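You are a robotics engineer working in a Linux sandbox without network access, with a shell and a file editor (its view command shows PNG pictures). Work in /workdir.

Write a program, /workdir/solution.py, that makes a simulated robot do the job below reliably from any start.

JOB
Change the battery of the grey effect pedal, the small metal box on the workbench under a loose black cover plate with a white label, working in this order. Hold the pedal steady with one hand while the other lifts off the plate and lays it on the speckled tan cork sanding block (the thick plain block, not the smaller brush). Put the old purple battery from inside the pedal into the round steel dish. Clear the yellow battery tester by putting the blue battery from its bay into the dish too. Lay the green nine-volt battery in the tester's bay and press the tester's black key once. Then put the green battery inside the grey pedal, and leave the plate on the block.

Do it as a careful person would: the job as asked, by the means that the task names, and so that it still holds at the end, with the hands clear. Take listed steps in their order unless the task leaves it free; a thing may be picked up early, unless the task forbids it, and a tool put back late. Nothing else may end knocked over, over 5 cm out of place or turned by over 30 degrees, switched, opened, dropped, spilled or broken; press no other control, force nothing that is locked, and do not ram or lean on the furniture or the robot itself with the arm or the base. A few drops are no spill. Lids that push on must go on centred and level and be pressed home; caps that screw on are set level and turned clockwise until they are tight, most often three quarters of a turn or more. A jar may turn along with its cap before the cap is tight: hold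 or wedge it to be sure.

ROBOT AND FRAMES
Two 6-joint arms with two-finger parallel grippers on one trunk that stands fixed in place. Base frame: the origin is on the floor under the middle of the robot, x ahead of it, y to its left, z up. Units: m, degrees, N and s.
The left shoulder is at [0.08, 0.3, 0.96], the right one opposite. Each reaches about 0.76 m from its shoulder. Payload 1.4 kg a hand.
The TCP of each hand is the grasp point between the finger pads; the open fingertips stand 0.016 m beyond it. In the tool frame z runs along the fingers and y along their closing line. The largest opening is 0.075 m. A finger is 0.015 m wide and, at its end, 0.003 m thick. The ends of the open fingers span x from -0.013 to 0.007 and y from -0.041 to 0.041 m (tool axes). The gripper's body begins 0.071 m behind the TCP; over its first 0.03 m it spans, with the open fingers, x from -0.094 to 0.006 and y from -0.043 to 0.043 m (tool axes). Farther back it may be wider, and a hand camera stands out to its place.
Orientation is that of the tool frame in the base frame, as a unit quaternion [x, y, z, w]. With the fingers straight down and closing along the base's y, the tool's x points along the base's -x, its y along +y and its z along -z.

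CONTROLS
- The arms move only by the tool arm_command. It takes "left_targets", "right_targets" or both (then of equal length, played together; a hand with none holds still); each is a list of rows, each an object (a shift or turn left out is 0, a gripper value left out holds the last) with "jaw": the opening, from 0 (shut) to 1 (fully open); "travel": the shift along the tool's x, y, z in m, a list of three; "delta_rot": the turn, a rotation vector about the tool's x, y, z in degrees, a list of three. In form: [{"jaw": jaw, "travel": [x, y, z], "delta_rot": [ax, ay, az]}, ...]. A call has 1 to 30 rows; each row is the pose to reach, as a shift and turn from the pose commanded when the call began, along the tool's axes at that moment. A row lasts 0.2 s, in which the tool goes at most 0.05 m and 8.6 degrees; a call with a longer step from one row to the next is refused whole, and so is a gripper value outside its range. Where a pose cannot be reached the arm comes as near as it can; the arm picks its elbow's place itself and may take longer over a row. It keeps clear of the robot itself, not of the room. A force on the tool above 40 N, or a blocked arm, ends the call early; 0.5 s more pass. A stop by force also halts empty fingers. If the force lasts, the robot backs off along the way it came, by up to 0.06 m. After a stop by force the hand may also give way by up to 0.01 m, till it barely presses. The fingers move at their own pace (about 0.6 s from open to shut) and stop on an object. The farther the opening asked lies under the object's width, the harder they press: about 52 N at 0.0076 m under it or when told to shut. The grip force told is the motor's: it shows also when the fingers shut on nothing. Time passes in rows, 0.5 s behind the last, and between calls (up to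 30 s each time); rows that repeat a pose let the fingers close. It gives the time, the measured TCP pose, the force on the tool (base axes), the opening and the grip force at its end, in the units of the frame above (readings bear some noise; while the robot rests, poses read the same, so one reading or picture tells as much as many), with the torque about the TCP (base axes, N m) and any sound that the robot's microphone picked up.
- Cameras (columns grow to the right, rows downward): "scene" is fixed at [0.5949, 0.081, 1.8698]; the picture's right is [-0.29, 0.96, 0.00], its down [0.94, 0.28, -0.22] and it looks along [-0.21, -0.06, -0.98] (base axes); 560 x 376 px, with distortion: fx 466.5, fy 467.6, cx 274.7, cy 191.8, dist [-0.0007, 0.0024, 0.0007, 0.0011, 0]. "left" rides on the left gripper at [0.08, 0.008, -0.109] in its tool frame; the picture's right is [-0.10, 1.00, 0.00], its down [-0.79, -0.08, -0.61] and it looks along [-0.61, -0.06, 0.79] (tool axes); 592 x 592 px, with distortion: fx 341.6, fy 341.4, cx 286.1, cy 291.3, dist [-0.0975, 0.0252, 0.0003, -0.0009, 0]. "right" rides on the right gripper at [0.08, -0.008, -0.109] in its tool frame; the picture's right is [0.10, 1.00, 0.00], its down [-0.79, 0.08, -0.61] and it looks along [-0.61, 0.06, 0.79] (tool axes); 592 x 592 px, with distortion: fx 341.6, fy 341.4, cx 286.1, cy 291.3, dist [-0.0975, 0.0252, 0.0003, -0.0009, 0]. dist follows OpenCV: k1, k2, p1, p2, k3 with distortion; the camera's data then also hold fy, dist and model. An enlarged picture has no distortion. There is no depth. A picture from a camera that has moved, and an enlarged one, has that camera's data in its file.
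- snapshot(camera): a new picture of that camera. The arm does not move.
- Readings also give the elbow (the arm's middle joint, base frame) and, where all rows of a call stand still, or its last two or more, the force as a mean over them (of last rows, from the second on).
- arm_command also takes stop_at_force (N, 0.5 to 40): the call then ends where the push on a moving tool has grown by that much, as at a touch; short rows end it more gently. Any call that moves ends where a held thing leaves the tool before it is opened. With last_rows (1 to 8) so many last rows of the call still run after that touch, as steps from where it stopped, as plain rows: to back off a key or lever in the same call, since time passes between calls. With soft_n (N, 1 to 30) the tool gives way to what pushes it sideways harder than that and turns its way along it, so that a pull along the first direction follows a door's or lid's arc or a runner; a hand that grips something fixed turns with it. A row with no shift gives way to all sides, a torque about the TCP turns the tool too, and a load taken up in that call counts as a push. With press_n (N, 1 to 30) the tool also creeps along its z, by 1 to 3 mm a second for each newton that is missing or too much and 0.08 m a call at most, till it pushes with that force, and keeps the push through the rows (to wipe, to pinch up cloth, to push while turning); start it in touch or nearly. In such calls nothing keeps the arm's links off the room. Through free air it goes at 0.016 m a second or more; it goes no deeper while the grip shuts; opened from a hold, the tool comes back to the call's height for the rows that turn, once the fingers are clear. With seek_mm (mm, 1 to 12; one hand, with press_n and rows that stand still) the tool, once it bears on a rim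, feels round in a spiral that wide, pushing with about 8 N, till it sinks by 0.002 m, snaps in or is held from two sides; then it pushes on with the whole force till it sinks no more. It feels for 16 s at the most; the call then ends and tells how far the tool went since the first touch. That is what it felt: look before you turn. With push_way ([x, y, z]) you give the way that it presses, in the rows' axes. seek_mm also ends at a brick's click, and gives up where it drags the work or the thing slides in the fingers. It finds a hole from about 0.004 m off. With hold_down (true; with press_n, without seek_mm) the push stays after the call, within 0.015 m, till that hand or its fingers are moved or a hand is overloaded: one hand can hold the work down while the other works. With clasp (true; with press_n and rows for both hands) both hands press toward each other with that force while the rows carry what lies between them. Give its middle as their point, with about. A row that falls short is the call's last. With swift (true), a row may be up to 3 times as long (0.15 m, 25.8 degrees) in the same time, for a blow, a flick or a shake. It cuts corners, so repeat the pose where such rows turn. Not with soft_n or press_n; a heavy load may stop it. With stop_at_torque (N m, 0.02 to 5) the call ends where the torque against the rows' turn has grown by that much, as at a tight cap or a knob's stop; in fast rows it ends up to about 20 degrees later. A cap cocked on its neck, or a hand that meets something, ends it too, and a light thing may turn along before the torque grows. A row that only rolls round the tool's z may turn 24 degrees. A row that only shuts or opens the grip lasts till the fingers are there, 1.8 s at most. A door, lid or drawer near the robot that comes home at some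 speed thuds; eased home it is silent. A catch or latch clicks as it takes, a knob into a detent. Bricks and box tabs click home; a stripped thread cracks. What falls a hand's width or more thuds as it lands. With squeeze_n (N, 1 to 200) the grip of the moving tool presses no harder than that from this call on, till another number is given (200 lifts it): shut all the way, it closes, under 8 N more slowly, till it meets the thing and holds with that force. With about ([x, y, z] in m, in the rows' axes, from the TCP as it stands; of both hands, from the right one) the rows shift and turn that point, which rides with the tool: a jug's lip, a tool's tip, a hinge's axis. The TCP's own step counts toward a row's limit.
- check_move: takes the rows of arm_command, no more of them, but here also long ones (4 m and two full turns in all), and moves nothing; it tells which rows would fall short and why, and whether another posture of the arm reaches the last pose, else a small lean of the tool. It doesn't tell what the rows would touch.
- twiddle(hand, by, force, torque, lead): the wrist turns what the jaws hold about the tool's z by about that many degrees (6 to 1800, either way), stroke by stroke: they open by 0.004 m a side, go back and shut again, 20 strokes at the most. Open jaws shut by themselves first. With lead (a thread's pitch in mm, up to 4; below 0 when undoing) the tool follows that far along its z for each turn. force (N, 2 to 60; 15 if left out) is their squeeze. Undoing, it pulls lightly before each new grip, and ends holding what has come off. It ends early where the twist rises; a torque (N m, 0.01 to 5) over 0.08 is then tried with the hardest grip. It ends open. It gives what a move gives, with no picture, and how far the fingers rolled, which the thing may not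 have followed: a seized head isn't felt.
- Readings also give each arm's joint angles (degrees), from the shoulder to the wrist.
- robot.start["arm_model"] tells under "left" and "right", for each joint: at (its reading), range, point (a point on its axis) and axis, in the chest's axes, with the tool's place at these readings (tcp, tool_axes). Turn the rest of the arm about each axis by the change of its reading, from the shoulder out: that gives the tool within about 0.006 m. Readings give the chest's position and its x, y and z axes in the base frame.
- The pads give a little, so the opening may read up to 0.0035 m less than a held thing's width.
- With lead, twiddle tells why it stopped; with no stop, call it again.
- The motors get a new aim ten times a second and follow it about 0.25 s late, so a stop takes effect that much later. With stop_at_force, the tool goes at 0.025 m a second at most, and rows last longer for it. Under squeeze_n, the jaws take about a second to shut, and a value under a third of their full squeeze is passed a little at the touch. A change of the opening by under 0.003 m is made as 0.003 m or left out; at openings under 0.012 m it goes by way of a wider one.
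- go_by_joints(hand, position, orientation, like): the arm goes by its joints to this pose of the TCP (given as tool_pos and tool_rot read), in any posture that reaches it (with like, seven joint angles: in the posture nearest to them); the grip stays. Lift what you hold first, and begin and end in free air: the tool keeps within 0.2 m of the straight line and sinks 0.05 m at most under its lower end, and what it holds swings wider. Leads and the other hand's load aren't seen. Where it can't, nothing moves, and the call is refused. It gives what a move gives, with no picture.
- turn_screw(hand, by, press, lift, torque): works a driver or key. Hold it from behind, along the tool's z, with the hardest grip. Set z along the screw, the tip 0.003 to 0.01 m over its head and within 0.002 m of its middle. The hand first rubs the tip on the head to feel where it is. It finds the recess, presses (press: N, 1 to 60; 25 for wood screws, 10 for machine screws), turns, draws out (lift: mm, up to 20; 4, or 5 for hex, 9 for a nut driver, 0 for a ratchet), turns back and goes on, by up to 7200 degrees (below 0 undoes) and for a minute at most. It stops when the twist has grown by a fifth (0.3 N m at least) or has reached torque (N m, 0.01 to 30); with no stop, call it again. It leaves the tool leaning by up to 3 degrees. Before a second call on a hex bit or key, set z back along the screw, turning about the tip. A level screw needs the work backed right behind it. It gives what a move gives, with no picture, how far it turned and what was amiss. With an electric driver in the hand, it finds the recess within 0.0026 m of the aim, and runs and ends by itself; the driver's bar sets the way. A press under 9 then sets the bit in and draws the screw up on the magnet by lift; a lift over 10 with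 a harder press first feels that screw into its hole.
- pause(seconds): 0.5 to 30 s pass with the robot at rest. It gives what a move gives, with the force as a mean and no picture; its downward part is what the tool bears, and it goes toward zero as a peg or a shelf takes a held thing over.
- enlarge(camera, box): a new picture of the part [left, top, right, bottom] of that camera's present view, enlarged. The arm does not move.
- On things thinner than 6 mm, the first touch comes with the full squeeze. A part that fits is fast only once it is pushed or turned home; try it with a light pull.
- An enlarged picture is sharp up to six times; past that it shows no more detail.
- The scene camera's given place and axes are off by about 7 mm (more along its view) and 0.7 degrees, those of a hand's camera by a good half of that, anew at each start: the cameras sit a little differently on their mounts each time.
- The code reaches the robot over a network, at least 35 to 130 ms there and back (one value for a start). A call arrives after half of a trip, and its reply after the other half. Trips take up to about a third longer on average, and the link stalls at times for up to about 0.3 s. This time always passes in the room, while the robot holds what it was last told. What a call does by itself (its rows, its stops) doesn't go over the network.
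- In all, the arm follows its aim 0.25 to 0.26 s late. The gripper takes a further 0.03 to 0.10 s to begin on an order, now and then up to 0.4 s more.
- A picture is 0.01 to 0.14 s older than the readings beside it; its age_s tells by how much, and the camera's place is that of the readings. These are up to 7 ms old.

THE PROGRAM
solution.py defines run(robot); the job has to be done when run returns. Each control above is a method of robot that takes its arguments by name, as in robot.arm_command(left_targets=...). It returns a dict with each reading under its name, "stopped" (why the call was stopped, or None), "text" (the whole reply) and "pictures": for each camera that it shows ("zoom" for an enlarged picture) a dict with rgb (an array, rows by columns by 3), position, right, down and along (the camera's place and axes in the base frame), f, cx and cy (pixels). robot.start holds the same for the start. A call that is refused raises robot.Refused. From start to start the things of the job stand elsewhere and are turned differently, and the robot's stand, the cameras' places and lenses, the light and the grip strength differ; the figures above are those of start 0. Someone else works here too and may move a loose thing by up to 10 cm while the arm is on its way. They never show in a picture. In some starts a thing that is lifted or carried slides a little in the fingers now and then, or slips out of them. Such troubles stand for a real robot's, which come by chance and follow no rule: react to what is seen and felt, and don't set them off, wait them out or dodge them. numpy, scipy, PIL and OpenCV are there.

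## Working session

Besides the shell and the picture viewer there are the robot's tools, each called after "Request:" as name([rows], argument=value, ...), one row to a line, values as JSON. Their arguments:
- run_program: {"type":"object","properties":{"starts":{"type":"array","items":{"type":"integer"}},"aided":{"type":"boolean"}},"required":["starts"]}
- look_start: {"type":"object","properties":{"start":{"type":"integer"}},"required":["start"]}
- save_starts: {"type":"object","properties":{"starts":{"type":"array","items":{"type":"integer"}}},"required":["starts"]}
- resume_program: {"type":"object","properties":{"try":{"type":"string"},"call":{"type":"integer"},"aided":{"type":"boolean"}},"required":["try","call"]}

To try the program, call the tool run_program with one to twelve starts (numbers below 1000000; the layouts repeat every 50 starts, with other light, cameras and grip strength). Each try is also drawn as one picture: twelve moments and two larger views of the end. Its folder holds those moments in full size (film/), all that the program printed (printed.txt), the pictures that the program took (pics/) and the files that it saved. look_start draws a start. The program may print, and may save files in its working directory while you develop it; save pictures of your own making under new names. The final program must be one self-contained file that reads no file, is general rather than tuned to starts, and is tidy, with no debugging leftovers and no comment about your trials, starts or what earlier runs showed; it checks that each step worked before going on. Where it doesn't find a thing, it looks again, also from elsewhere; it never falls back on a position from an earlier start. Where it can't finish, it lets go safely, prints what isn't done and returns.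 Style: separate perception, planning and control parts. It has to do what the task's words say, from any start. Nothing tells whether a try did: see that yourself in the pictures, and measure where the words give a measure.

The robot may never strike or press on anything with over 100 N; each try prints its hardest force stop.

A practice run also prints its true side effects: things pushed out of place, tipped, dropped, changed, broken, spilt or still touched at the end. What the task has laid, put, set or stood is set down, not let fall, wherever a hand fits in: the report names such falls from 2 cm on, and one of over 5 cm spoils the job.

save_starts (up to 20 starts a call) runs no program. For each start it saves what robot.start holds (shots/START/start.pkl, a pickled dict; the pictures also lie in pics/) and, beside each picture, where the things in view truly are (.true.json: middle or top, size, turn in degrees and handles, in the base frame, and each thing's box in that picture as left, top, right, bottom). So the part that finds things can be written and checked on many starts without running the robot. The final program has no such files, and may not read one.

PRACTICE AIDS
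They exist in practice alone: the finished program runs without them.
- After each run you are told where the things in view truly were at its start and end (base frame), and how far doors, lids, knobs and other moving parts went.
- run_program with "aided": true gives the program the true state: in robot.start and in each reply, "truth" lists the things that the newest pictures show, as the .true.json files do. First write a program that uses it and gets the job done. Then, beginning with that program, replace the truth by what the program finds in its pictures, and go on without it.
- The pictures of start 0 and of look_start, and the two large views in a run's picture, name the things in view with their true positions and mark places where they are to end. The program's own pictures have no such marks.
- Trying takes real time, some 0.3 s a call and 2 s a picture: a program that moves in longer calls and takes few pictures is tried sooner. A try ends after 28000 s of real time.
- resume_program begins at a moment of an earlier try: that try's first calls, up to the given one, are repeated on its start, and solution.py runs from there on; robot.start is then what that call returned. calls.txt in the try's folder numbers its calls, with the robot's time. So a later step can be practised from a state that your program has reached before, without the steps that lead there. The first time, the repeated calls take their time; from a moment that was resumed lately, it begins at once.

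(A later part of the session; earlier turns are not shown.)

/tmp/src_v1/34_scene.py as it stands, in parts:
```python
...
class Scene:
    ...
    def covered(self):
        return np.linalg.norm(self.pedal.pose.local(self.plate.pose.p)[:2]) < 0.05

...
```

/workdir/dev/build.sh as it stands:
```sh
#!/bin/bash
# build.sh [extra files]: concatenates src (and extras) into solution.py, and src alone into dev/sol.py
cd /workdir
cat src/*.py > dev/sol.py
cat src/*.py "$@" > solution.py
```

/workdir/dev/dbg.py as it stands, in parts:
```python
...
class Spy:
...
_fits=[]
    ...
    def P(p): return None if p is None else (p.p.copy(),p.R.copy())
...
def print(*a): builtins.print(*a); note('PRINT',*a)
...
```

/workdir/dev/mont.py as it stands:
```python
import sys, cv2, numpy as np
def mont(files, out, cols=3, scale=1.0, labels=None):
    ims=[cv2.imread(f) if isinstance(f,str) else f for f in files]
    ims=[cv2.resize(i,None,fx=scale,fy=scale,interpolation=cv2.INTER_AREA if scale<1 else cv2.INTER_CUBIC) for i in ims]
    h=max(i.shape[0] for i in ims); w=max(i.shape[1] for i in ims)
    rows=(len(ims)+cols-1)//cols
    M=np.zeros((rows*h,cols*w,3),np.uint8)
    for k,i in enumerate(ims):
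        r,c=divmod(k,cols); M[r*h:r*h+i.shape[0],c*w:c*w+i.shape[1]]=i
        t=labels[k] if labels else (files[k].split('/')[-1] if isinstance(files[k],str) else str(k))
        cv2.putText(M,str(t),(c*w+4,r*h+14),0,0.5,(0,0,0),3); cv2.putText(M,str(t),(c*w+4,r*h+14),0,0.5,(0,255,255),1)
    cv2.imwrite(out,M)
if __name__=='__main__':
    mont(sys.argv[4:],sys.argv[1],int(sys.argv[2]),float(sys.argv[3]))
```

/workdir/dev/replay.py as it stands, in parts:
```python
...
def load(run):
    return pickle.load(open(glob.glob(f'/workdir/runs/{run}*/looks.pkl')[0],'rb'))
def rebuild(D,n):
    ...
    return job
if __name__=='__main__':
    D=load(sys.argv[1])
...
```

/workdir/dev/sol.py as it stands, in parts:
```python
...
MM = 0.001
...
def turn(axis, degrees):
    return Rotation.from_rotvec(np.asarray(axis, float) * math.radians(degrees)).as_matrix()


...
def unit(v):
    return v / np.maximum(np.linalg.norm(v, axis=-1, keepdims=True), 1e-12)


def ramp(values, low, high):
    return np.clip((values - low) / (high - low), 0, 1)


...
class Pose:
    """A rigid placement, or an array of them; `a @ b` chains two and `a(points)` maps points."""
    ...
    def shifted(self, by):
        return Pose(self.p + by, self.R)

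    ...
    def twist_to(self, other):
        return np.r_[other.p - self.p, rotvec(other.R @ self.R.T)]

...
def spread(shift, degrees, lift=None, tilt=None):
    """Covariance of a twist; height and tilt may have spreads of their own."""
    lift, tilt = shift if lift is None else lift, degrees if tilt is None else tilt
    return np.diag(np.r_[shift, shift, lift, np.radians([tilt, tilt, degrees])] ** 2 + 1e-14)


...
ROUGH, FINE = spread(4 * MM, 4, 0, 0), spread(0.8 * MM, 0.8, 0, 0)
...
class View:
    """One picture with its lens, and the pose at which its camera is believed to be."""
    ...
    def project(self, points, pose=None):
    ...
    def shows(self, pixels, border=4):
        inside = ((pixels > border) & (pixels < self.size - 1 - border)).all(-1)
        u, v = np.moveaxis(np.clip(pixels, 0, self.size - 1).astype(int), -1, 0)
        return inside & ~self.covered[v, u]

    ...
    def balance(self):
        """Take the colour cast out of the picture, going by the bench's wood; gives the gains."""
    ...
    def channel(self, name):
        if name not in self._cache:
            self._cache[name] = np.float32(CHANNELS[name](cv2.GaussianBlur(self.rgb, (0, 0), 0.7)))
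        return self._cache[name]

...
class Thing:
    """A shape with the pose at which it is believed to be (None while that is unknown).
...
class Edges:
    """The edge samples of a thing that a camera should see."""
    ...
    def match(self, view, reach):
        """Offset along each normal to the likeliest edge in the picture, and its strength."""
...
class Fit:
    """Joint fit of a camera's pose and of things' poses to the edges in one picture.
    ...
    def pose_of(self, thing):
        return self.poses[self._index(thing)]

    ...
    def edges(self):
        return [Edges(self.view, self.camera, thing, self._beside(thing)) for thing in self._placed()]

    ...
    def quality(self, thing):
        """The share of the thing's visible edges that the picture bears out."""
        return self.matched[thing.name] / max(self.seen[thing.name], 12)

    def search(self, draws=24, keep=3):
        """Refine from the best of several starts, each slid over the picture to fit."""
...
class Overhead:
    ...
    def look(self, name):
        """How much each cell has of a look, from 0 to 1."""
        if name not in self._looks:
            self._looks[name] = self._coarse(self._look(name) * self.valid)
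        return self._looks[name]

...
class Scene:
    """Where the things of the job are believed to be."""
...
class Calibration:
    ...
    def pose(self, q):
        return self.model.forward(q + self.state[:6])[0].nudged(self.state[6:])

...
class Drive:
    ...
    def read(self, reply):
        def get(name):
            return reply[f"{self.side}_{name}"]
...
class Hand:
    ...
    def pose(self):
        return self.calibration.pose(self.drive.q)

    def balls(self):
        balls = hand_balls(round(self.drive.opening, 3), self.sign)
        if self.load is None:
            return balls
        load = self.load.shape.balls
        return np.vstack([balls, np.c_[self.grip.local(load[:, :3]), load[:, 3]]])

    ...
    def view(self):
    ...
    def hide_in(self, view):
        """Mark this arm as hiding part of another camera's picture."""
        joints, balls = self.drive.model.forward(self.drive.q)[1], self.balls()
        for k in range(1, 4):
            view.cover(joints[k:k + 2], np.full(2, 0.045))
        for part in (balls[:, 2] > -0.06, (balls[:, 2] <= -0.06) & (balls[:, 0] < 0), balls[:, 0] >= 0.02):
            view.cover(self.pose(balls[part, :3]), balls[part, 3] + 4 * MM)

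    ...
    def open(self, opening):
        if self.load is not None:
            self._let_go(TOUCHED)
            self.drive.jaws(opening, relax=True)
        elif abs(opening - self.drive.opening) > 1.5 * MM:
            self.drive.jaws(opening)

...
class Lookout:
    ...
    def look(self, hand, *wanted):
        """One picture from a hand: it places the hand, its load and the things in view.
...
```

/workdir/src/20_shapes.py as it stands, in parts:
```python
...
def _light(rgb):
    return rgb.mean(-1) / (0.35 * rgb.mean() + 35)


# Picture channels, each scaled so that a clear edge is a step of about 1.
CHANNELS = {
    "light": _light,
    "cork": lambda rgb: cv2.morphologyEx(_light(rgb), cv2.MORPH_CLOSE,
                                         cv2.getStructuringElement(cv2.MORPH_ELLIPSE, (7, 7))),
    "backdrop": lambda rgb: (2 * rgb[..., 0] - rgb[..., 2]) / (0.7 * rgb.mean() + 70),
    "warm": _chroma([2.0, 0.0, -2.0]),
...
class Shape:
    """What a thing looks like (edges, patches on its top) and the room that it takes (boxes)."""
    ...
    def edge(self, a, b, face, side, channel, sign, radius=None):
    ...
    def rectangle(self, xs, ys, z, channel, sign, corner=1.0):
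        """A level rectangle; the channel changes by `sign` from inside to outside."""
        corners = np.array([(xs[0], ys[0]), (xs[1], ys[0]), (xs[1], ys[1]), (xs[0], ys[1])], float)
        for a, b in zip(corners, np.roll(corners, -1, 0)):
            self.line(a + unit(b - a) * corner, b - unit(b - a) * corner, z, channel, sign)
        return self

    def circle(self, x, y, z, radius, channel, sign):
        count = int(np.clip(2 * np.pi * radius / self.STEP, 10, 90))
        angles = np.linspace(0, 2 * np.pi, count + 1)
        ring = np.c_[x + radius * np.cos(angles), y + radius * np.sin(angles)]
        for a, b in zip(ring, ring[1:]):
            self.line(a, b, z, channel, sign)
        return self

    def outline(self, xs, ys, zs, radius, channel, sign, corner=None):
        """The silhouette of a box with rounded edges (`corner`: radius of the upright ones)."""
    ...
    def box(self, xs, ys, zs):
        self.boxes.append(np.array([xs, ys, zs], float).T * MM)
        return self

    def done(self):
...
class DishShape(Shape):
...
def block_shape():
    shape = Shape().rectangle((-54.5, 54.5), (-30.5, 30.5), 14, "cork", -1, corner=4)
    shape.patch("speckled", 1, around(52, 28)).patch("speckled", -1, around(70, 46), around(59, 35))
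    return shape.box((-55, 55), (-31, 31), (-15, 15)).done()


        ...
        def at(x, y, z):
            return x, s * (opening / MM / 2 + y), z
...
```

View /workdir/view/a.png

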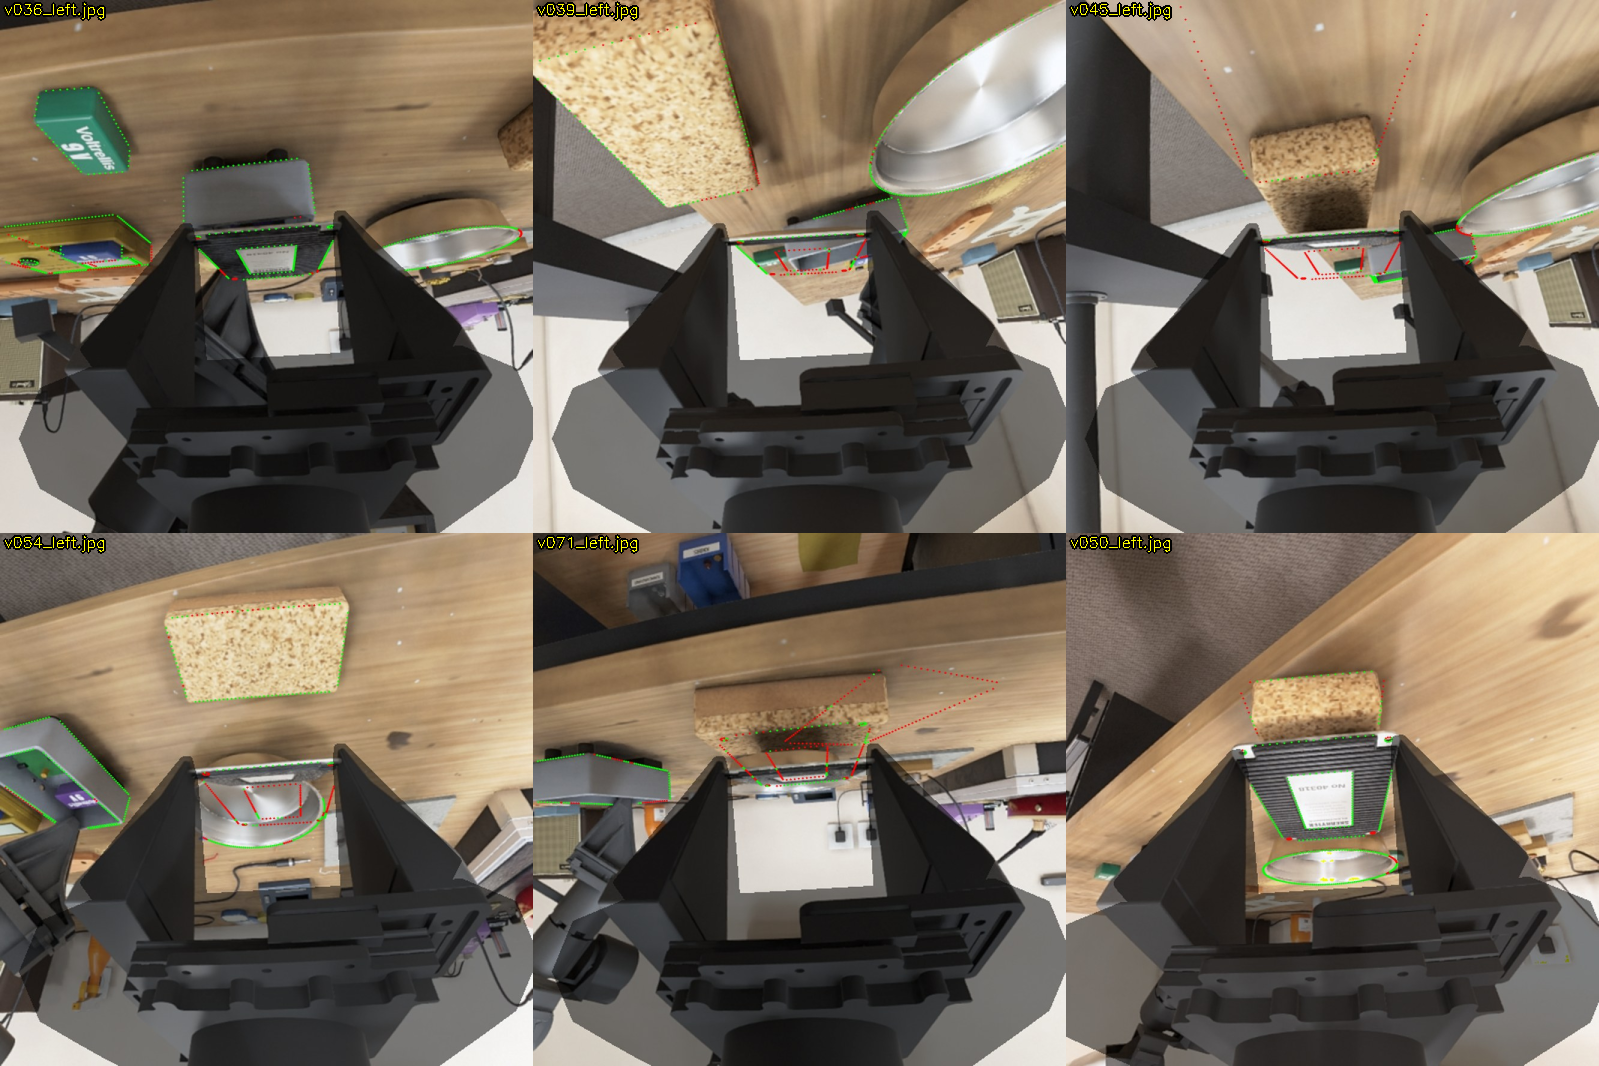

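```bash
cd /workdir; for r in runs/016_start[24678] runs/013_start[156] runs/012_start0; do echo $r $(sed -n '/approach left plate\|approach right plate/,/INSPECT plate/p' $r/trace.txt | grep "grip \[" | sed 's/yaw.*//; s/ *grip//' | tr -s ' ' | uniq | tr '\n' ' ' | cut -c1-200); done; ls runs/016_start8/film; python3 - <<'E'
from PIL import Image
import glob
f=sorted(glob.glob('/workdir/runs/016_start8/film/*'))
print([Image.open(x).size for x in f][:3])
E
python3 dev/mont.py view/a.png 2 1.0 $(ls runs/016_start8/film/* | sed -n '2,3p') runs/016_start8/v02[0-9]_left.jpg
```

```text
runs/016_start2 [-39.1 0.2 27.9] [-39.3 0.2 28.2] [-39.2 0.2 28.1]
runs/016_start4 [-30.3 -1.1 46.5] [-29.1 -0. 47. ] [-30.7 -1.3 46.2]
runs/016_start6 [-46.8 0.1 33.2]
runs/016_start7 [-37.4 -0.3 31.6] [-37.4 -0.3 31.8] [-37.4 -0.3 31.7] [-37.3 -0.3 31.6] [-37.5 -0.3 31.8] [-37.2 -0.3 31.6]
runs/016_start8 [-48.4 -0.7 33.2] [-48.2 -0.7 33. ] [-48.3 -0.7 33.2] [-48.3 -0.7 33.3]
runs/013_start1 [-41.4 -0.4 31.6] [-40.5 -0.4 33.3] [-40.8 -0.5 33.5]
runs/013_start5 [-35.9 0.5 34. ] [-23.6 0.9 39.4] SLID [-23.3 0.9 39.1] [-23.3 0.9 38.5] [-22.9 0.9 38.3] [-22.9 0.9 38.2]
runs/013_start6 [-46.4 -0.3 32.9] [-46.1 -0.3 32.7] [-46.2 -0.3 32.8]
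runs/012_start0 [-45.3 0.2 37.2] [-45.2 0.2 37.3] [-45.1 0.2 37.3]
00_0s.png
01_26s.png
02_60s.png
03_86s.png
04_112s.png
05_141s.png
06_162s.png
07_203s.png
08_252s.png
09_306s.png
10_379s.png
11_437s.png
[(640, 400), (640, 400), (640, 400)]
```

View /workdir/view/a.png

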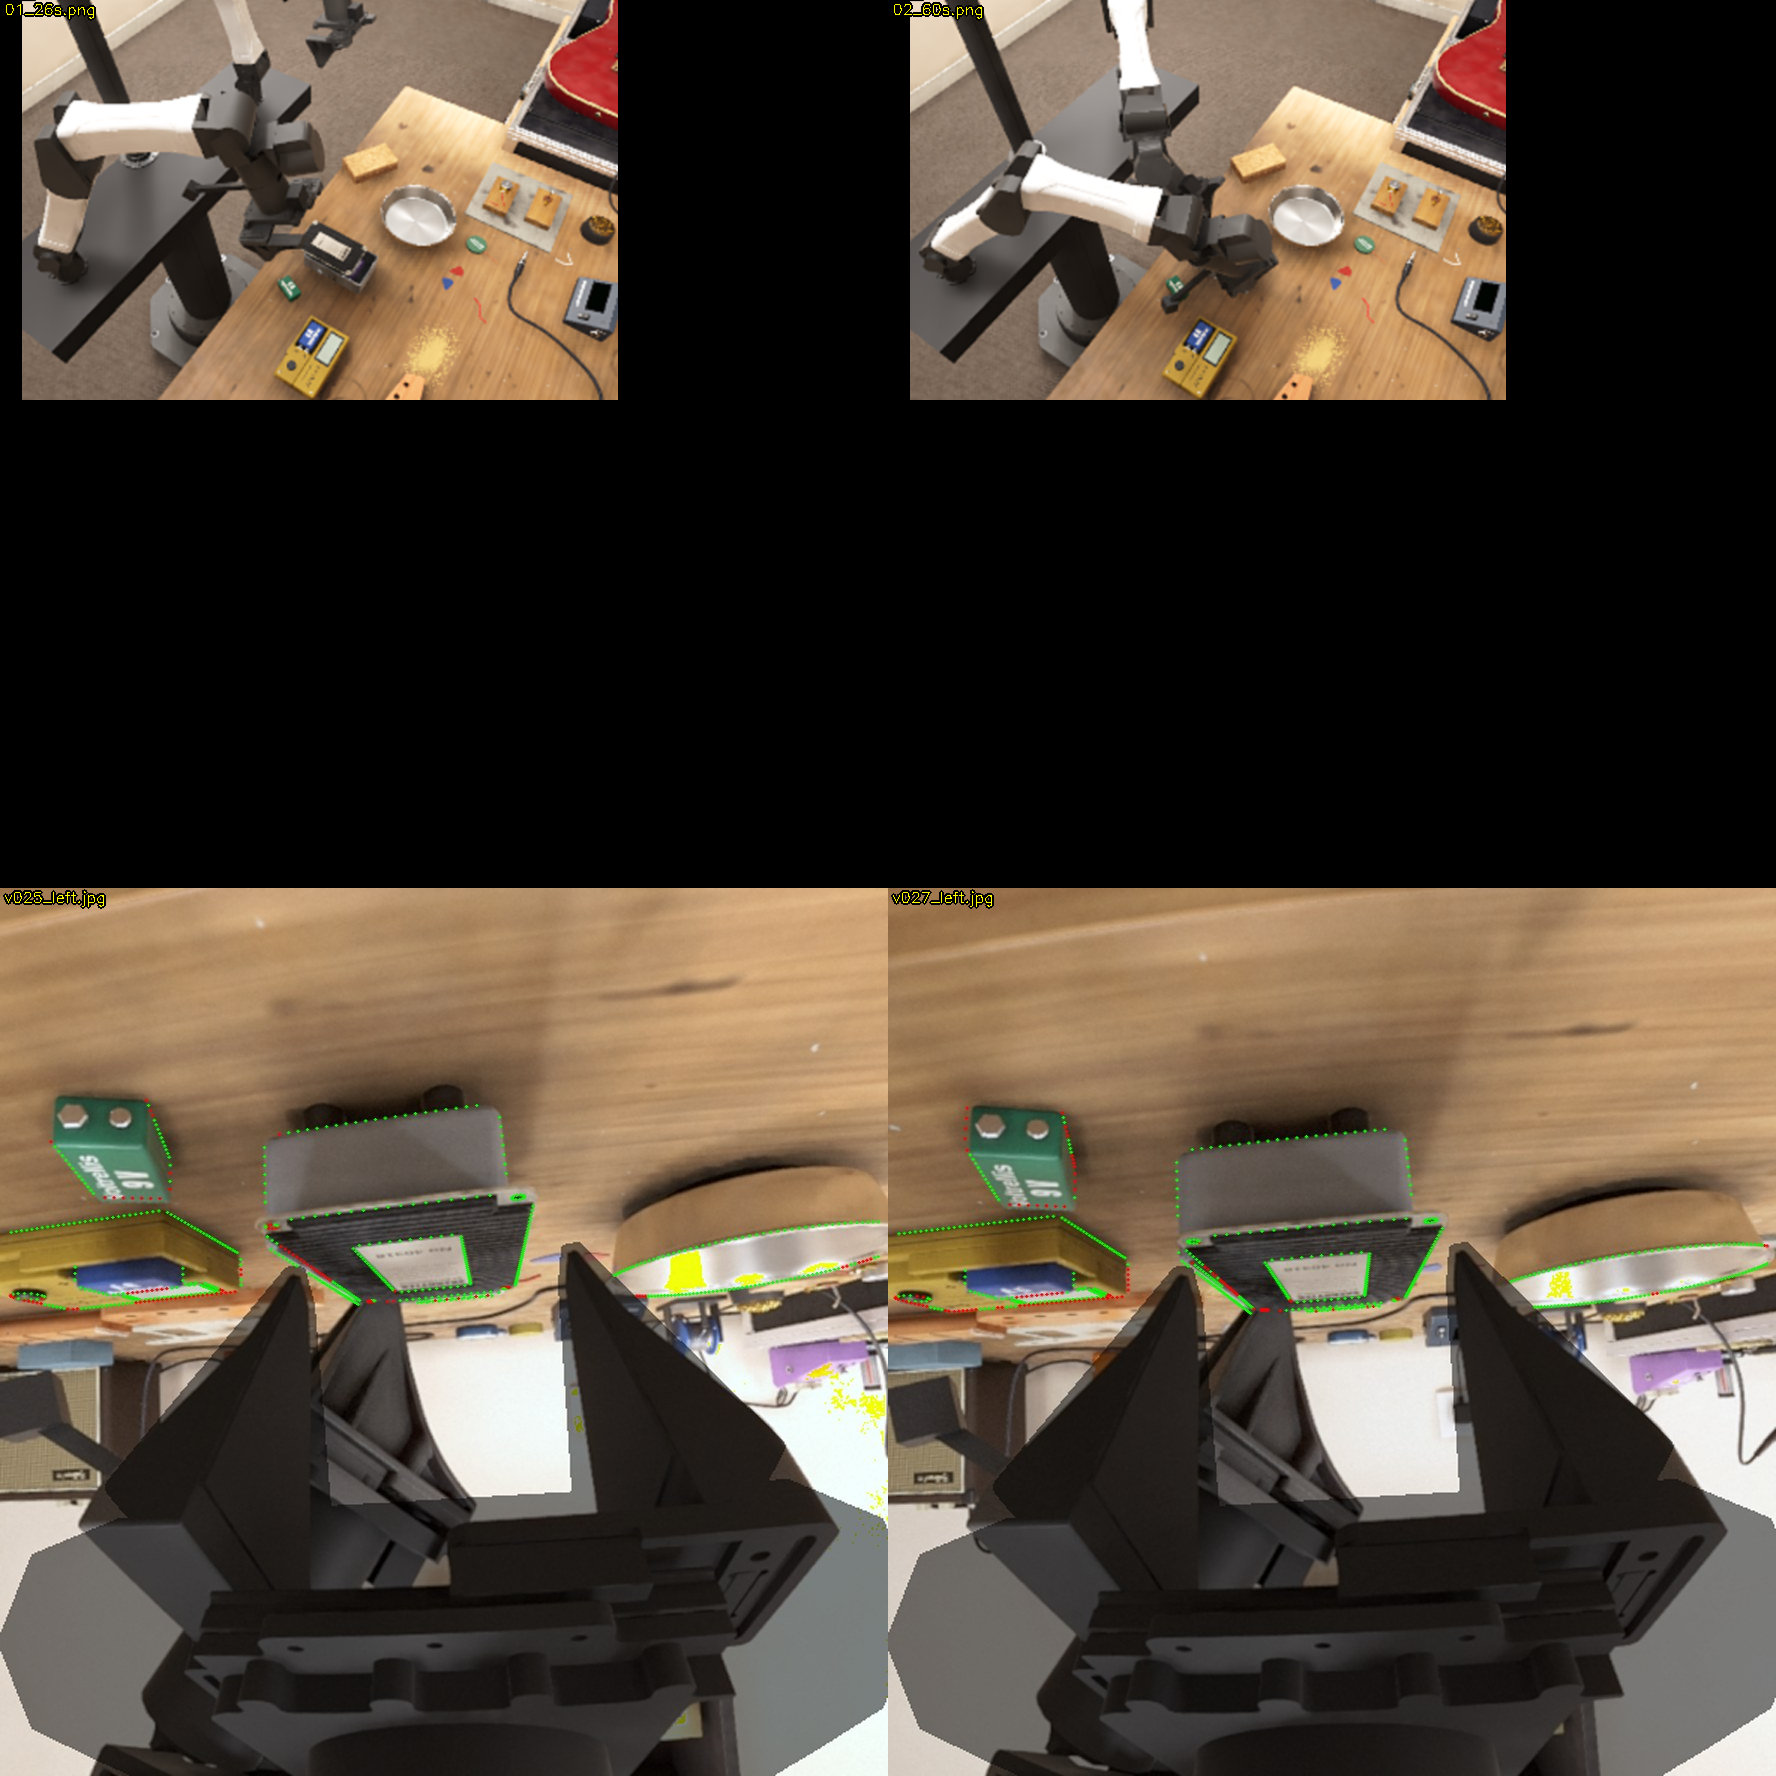

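```bash
cd /workdir/dev; cat > t28.py <<'E'
from replay import *
def rough(rgb,s):
    g=np.log(cv2.GaussianBlur(rgb[...,1:].mean(-1),(0,0),s)+25)
    d=int(round(2*s)); o=[]
    for dx,dy in ((1,0),(0,1),(.7,.7),(.7,-.7)):
        a,b=int(round(dx*d)),int(round(dy*d))
        o.append(cv2.GaussianBlur(np.abs(2*g-np.roll(g,(a,b),(0,1))-np.roll(g,(-a,-b),(0,1))),(0,0),2.0))
    return np.min(o,0)
rows=[]
for run,n in (('016_start3',45),('016_start3',71),('016_start7',50),('016_start3',54)):
    D=load(run); L=next(l for l in D['looks'] if l.get('n')==n); rgb=np.float32(cv2.imdecode(L['pic']['rgb'],1)[:,:,::-1])
    med=cv2.medianBlur(np.uint8(rgb),9)
    r=rough(rgb,1.2)
    t=[np.uint8(rgb[:,:,::-1]),med[:,:,::-1],cv2.cvtColor(np.uint8(np.clip(r*2500,0,255)),cv2.COLOR_GRAY2BGR),cv2.cvtColor(np.uint8(np.clip(128+600*((med[...,1]+1.)/(med[...,0]+1.)-.8),0,255)),cv2.COLOR_GRAY2BGR)]
    rows.append(np.hstack([x[70:300,130:450] for x in t]))
cv2.imwrite('/workdir/view/a.png',np.vstack(rows))
E
python3 t28.py
```

```text
(no output)
```

View /workdir/view/a.png

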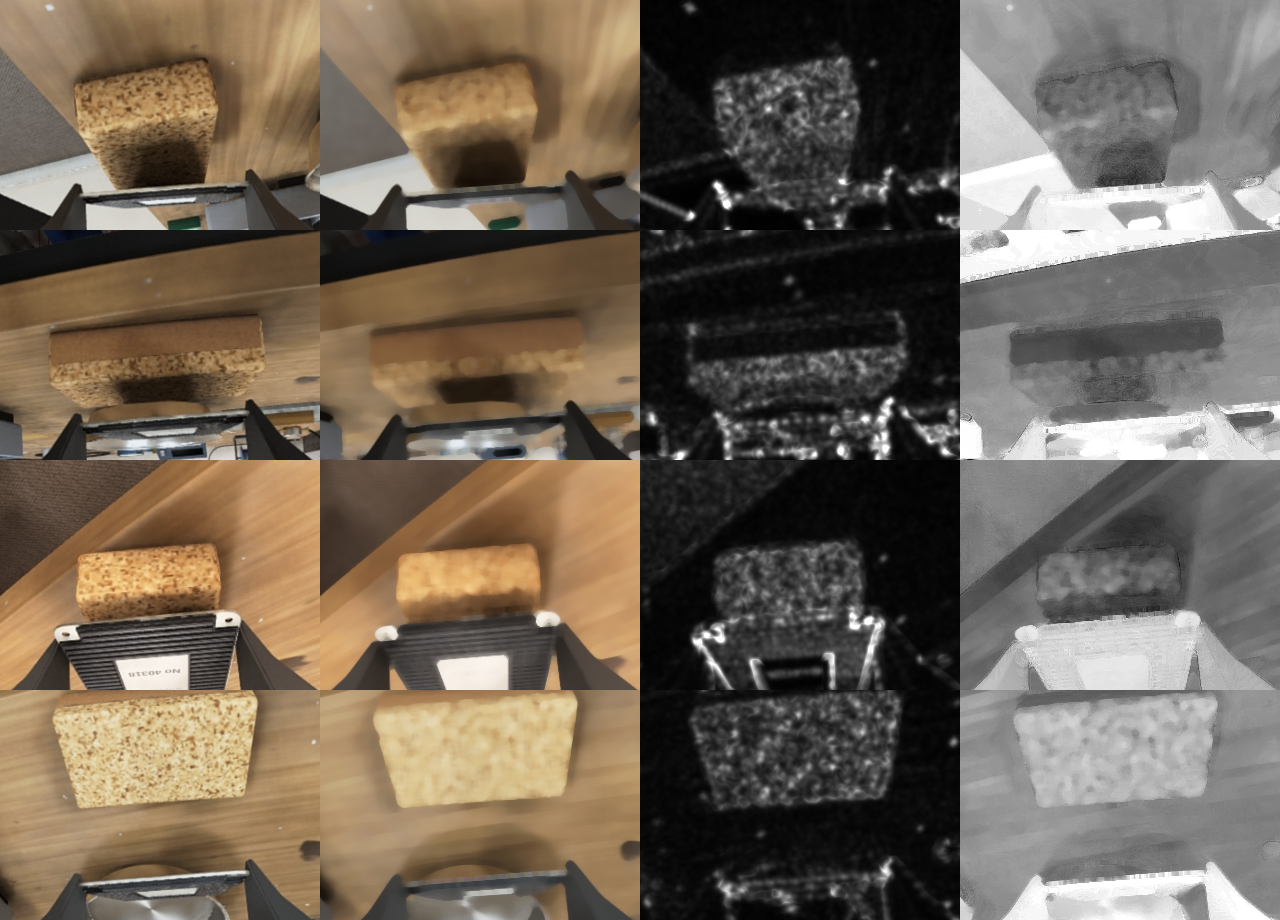

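```bash
cd /workdir/dev; cat > mkset.py <<'E'
"""Cache of looks with a fitted camera and true poses shifted into the believed world."""
from replay import *
import replay as rp, io
rp.note=lambda *a:None; rp._draw=lambda *a:None
out=[]
for run in sys.argv[2:]:
    D=load(run)
    for L in D['looks']:
        if 'n' not in L or 'block' not in L['truth'] or 'pedal' not in L['truth']: continue
        if L['kind']=='look' and L['side']=='right' and L['n']%3: continue
        job,L,by=rebuild(D,L['n']); after=dict(L['after'])
        if after['pedal'] is None: continue
        off=after['pedal'][0]-L['truth']['pedal']['centre']; t=L['truth']['block']
        T=Pose(np.array(t['centre'])+off,turn(Z,t['yaw']))
        if L['kind']=='look':
            h=getattr(job.crew,L['side']); v=h.view(); k=L['n']
            if not v.shows(v.project(T.p[None]),-60)[0] and not v.shows(v.project(T(by['block'].shape.balls[:,:3]))).sum()>10: continue
            job.lookout.look(h); cam=h.pose@h.mount; scr=[(h.load.name,h.load.pose.p,h.load.pose.R)] if h.load else []
        else:
            v=View(job.robot.pic,L['gains'] if L['gains'] is not None else 1.)
            for h in job.crew.hands: h.hide_in(v)
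            if L['gains'] is None: v.balance()
            cam=v.pose; scr=[]
        scr+=[(n,*after[n]) for n in after if after[n] is not None and n!='block' and n not in [s[0] for s in scr]]
        out.append(dict(run=run,n=L['n'],kind=L['kind'],pic=L['pic'],rgb=np.uint8(np.clip(v.rgb,0,255)),covered=np.packbits(v.covered),cam=(cam.p,cam.R),T=(T.p,T.R),others=scr))
pickle.dump(out,open(sys.argv[1],'wb')); builtins.print(len(out))
E
(python3 mkset.py /tmp/b1.pkl 016_start2 016_start3 016_start6 013_start1 012_start0 & python3 mkset.py /tmp/b2.pkl 016_start4 016_start7 016_start8 013_start5 013_start6; wait)
```

```text
85
114
```

```bash
cd /workdir; python3 - <<'E'
def sub(f,a,b,n=1):
    s=open(f).read(); assert s.count(a)>=1,(f,a); open(f,'w').write(s.replace(a,b) if n==0 else s.replace(a,b,n))
S='src/20_shapes.py'
sub(S,'''# Picture channels, each scaled so that a clear edge is a step of about 1.
CHANNELS = {
    "light": _light,
    "cork": lambda rgb: cv2.morphologyEx(_light(rgb), cv2.MORPH_CLOSE,
                                         cv2.getStructuringElement(cv2.MORPH_ELLIPSE, (7, 7))),
''','''def _speckle(rgb):
    """Where a tan surface is rough in all directions, as cork is and wood grain is not."""
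    shade, bends = np.log(rgb[..., 1:].mean(-1) + 25), []
    for step in ((2, 0), (0, 2), (1, 1), (1, -1)):
        beside = np.roll(shade, step, (0, 1)) + np.roll(shade, np.negative(step), (0, 1))
        bends.append(cv2.GaussianBlur(np.abs(2 * shade - beside), (0, 0), SIG) / np.hypot(*step))
    rough, tan = np.min(bends, 0), ramp(CHANNELS["warm"](rgb), 0.3, 0.6)
    mask = np.float32(ramp(rough / np.median(rough), LO, HI) * tan)
    mask = cv2.morphologyEx(mask, cv2.MORPH_CLOSE, np.ones((CL, CL)))
    return cv2.GaussianBlur(cv2.erode(cv2.medianBlur(mask, 5), np.ones((ER, ER))), (0, 0), 0.8)


SIG, LO, HI, CL, ER = 1.5, 2.0, 3.5, 5, 3
# Picture channels, each scaled so that a clear edge is a step of about 1.
CHANNELS = {
    "light": _light,
    "speckle": _speckle,
    "cork": lambda rgb: cv2.morphologyEx(_light(rgb), cv2.MORPH_CLOSE,
                                         cv2.getStructuringElement(cv2.MORPH_ELLIPSE, (7, 7))),
''')
sub(S,'''    shape = Shape().rectangle((-54.5, 54.5), (-30.5, 30.5), 14, "cork", -1, corner=4)
''','''    shape = Shape().outline((-55, 55), (-31, 31), (-15, 15), 2.0, "speckle", -1)
    # Sandpaper covers the lower part of the long sides.
    shape.rows = [r for r in shape.rows if r[2] > 0 or abs(r[4]) > 0.5]
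    for s in (1, -1):
        shape.edge((-53, 31 * s, 2), (53, 31 * s, 2), s * Y, -Z, "speckle", -1)
''')
E
dev/build.sh dev/dbg.py; cd dev; cat > t29.py <<'E'
from replay import *
import replay as rp
np.set_printoptions(suppress=True,precision=2,linewidth=200)
data=pickle.load(open('/tmp/b1.pkl','rb'))+pickle.load(open('/tmp/b2.pkl','rb')); sc=Scene(); by={t.name:t for t in sc.things}
def mk(d):
    p=dict(d['pic']); p['rgb']=d['rgb']; v=View(p); v.covered=np.unpackbits(d['covered'])[:v.covered.size].reshape(v.covered.shape).astype(bool); v.pose=Pose(*d['cam'])
    return v,[by[n].at(Pose(a,b)) for n,a,b in d['others']]
def test(shape,show=False,step=1):
    R={'look':[],'survey':[]}; ims=[]
    for d in data[::step]:
        v,o=mk(d); T=Pose(*d['T']); b=Thing('block',shape,T)
        if len(Edges(v,v.pose,b,o))<14 or (d['kind']=='look' and np.linalg.norm(T.p-v.pose.p)>.42): continue
        f=Fit(v,spread(0,0),[(b,ROUGH)],o); f.search(8,2); e=T.twist_to(f.pose_of(b)); r=(f.quality(b),np.linalg.norm(e[:2])*1e3,abs(e[5])*57.3); R[d['kind']].append(r)
        if show and (r[0]<.55 or r[1]>5) and len(ims)<24:
            im=np.uint8(v.rgb[:,:,::-1]*.6+v.channel('speckle')[...,None]*[100,0,0]).copy(); E=f.edges()[0]; oo,ss=E.match(v,2)
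            for p,a,s in zip(E.pixels,oo,ss): cv2.circle(im,tuple(np.int32(p)),1,(0,255,0) if s>.5 and abs(a)<1.5 else (0,0,255),-1)
            c=np.clip(np.int32(E.pixels.mean(0)),110,v.size-110); im=im[c[1]-110:c[1]+110,c[0]-110:c[0]+110].copy(); cv2.putText(im,f"{d['run'][-1]} #{d['n']} {r[0]:.2f} {r[1]:.0f}",(3,12),0,.45,(0,255,255)); ims.append(im)
    if ims: ims+=[ims[0]*0]*(-len(ims)%6); cv2.imwrite('/workdir/view/a.png',np.vstack([np.hstack(ims[k:k+6]) for k in range(0,len(ims),6)]))
    for k,r in R.items(): r=np.array(r); builtins.print('  ',k,len(r),'q',np.percentile(r[:,0],[5,20,50]),'err',np.percentile(r[:,1],[50,90,97]),'yaw',np.percentile(r[:,2],[50,90]))
if __name__=='__main__':
    old=Shape().rectangle((-54.5, 54.5), (-30.5, 30.5), 14, "cork", -1, corner=4).box((-55, 55), (-31, 31), (-15, 15)).done()
    test(old); test(block_shape(),True)
E
python3 t29.py
```

```text
   look 107 q [0.31 0.57 0.86] err [1.46 2.63 3.82] yaw [0.46 1.12]
   survey 22 q [0.7  0.87 0.96] err [1.59 3.6  7.83] yaw [0.5 1.8]
   look 123 q [0.31 0.51 0.71] err [2.42 4.78 6.08] yaw [0.67 1.84]
   survey 39 q [0.39 0.58 0.67] err [2.91 7.39 8.53] yaw [0.84 2.22]
```

View /workdir/view/a.png

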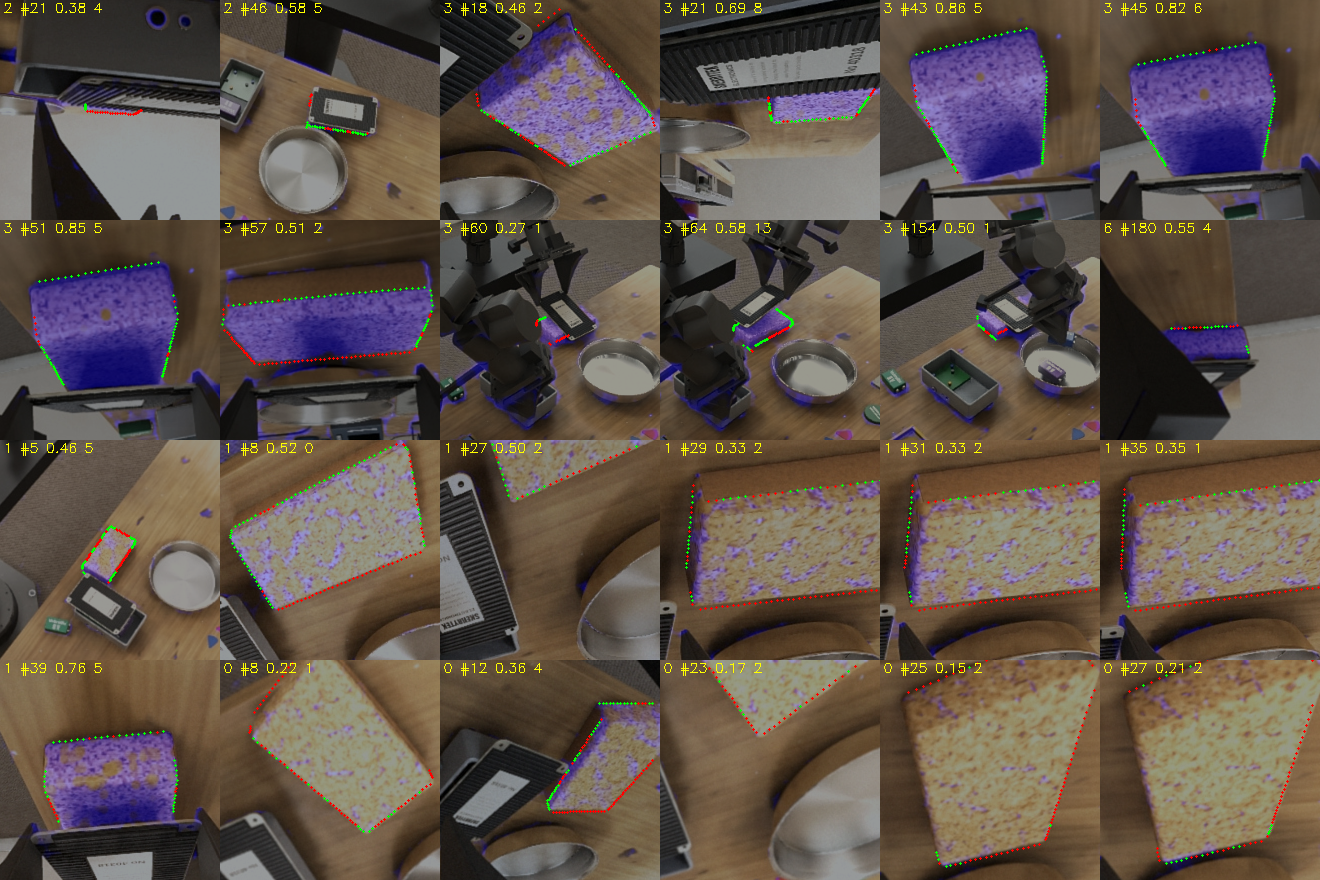

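```bash
cd /workdir/dev; cat > t30.py <<'E'
from t29 import *
import replay as rp
def speck(rgb,pre=0.8,d=3,sig=1.5,lo=2.,hi=3.5,cl=7,er=5,ch=2):
    shade=np.log(cv2.GaussianBlur(rgb[...,2] if ch==2 else rgb[...,1:].mean(-1),(0,0),pre)+20); b=[]; e=int(round(d*.7))
    for st in ((d,0),(0,d),(e,e),(e,-e)):
        b.append(cv2.GaussianBlur(np.abs(2*shade-np.roll(shade,st,(0,1))-np.roll(shade,np.negative(st),(0,1))),(0,0),sig))
    r=np.min(b,0); tan=ramp(CHANNELS['warm'](rgb),.3,.6); m=np.float32(ramp(r/np.median(r[tan>.5]),lo,hi)*tan)
    m=cv2.morphologyEx(m,cv2.MORPH_CLOSE,np.ones((cl,cl)))
    return cv2.GaussianBlur(cv2.erode(cv2.medianBlur(m,5),np.ones((er,er))),(0,0),.8)
cork=CHANNELS['cork']
V={'a':lambda r:speck(r),'b':lambda r:speck(r,pre=.3,d=2,er=3),'c':lambda r:speck(r,pre=.3,d=3,lo=1.6,hi=2.8),
   'a+':lambda r:.6*speck(r)+cork(r),'b+':lambda r:.6*speck(r,pre=.3,d=2,er=3)+cork(r),'c+':lambda r:speck(r,pre=.3,d=3,lo=1.6,hi=2.8)+.7*cork(r)}
for k in sys.argv[1:]:
    CHANNELS['speckle']=V[k]; builtins.print(k); test(block_shape(),len(sys.argv)==2)
E
(python3 t30.py a b c > /tmp/o1 & python3 t30.py a+ b+ c+ > /tmp/o2; wait); cat /tmp/o1 /tmp/o2
```

```text
Shell command timed out.
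Tool interaction exceeded 880.0 seconds.
```

```bash

```

```text
(no output)
```

```bash
pkill -f t30.py; cat /tmp/o1 /tmp/o2; free -m; ls -la /tmp/b1.pkl /tmp/b2.pkl; uptime
```

```text
               total        used        free      shared  buff/cache   available
Mem:            3984         347        3657          13         199        3636
Swap:              0           0           0
-rw-r--r-- 1 agent agent 128334063 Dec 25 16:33 /tmp/b1.pkl
-rw-r--r-- 1 agent agent  97710190 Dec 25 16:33 /tmp/b2.pkl
 16:49:54 up  2:29,  0 users,  load average: 3.88, 4.33, 3.13
```

```bash
cd /workdir/dev; sed -i 's/        v,o=mk(d); T=/        rp._fits.clear(); v,o=mk(d); T=/' t29.py; export OMP_NUM_THREADS=1 OPENBLAS_NUM_THREADS=1; (timeout 250 python3 -u t30.py a b c > /tmp/o1 & timeout 250 python3 -u t30.py a+ b+ c+ > /tmp/o2; wait); cat /tmp/o1 /tmp/o2
```

```text
a
   look 123 q [0.39 0.51 0.64] err [2.7  5.49 6.57] yaw [0.84 2.78]
   survey 39 q [0.34 0.37 0.48] err [ 5.13  8.74 10.46] yaw [0.93 2.72]
b
   look 123 q [0.32 0.49 0.71] err [2.48 4.65 6.5 ] yaw [0.89 2.27]
   survey 39 q [0.32 0.52 0.72] err [ 3.62  8.38 10.3 ] yaw [1.05 2.64]
c
   look 123 q [0.44 0.53 0.68] err [2.45 4.94 6.21] yaw [0.89 2.47]
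   survey 39 q [0.38 0.42 0.53] err [ 5.12 10.09 10.99] yaw [1.42 4.06]
a+
   look 123 q [0.44 0.63 0.73] err [2.79 5.52 6.44] yaw [0.65 2.08]
   survey 39 q [0.   0.43 0.65] err [3.17 8.01 9.92] yaw [0.9  2.23]
b+
   look 123 q [0.48 0.65 0.77] err [2.41 4.87 5.37] yaw [0.61 1.88]
   survey 39 q [0.45 0.53 0.72] err [ 2.39  7.17 12.7 ] yaw [1.05 1.96]
c+
   look 123 q [0.49 0.62 0.74] err [2.3  5.06 6.06] yaw [0.68 2.44]
   survey 39 q [0.41 0.57 0.63] err [ 4.08  9.28 10.77] yaw [1.1  2.68]
```

```bash
cd /workdir/dev; cat > t31.py <<'E'
sys_argv=__import__('sys').argv[1:]; __import__('sys').argv[1:]=[]
from t30 import *
old=Shape().rectangle((-54.5, 54.5), (-30.5, 30.5), 14, "cork", -1, corner=4).box((-55, 55), (-31, 31), (-15, 15)).done()
V['old']=V['b']; V['b2']=lambda r:speck(r,pre=.3,d=2,er=3,lo=1.7,hi=3)+.5*cork(r)
for k in sys_argv:
    CHANNELS['speckle']=V[k]; shape=old if k=='old' else block_shape(); R=[]
    for d in data:
        if d['kind']!='look': continue
        rp._fits.clear(); v,o=mk(d); T=Pose(*d['T']); b=Thing('block',shape,T); s=v.pose.p-T.p; el=np.degrees(np.arcsin(unit(s)[2]))
        if len(Edges(v,v.pose,b,o))<20 or np.linalg.norm(s)>.3 or el>52: continue
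        f=Fit(v,spread(0,0),[(b,ROUGH)],o).search(8,2); P=f.pose_of(b); bad=[]
        for sh in (X,-X,Y,-Y):
            c=b.at(P.shifted(sh*.025)); g=Fit(v,spread(0,0),[(c,FINE+spread(1.5*MM,.5,0,0))],o).search(4,1); bad.append(g.quality(c))
        R.append((el,f.quality(b),np.linalg.norm((P.p-T.p)[:2])*1e3,max(bad),np.mean(np.array(bad)>.52)))
    R=np.array(R)
    for lo,hi in ((0,32),(32,42),(42,52)):
        r=R[(R[:,0]>=lo)&(R[:,0]<hi)]; builtins.print(k,lo,len(r),'q',np.percentile(r[:,1],[5,20,50]),'err',np.percentile(r[:,2],[50,90]),'wrong q',np.percentile(r[:,3],[50,90]),'pass %.2f'%r[:,4].mean())
E
export OMP_NUM_THREADS=1 OPENBLAS_NUM_THREADS=1; (timeout 250 python3 -u t31.py old b > /tmp/o1 2>&1 & timeout 250 python3 -u t31.py b+ b2 > /tmp/o2 2>&1; wait); cat /tmp/o1 /tmp/o2
```

```text
old 0 26 q [0.27 0.39 0.53] err [1.89 2.98] wrong q [0.38 0.6 ] pass 0.04
old 32 38 q [0.64 0.73 0.87] err [1.86 2.54] wrong q [0.59 0.69] pass 0.20
old 42 5 q [0.63 0.77 0.85] err [0.87 1.82] wrong q [0.42 0.65] pass 0.15
b 0 32 q [0.46 0.58 0.66] err [3.67 5.39] wrong q [0.33 0.59] pass 0.06
b 32 39 q [0.2  0.41 0.75] err [2.2  4.21] wrong q [0.32 0.53] pass 0.05
b 42 5 q [0.53 0.61 0.71] err [3.  4.2] wrong q [0.31 0.39] pass 0.00
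b+ 0 32 q [0.53 0.7  0.77] err [3.98 5.41] wrong q [0.38 0.54] pass 0.05
b+ 32 39 q [0.52 0.61 0.75] err [2.32 3.43] wrong q [0.48 0.71] pass 0.10
b+ 42 5 q [0.64 0.73 0.91] err [2.67 3.06] wrong q [0.57 0.63] pass 0.15
b2 0 32 q [0.6  0.69 0.78] err [3.3  5.03] wrong q [0.38 0.62] pass 0.08
b2 32 39 q [0.52 0.59 0.79] err [1.99 3.12] wrong q [0.42 0.65] pass 0.10
b2 42 5 q [0.67 0.75 0.87] err [3.11 3.88] wrong q [0.49 0.51] pass 0.05
```

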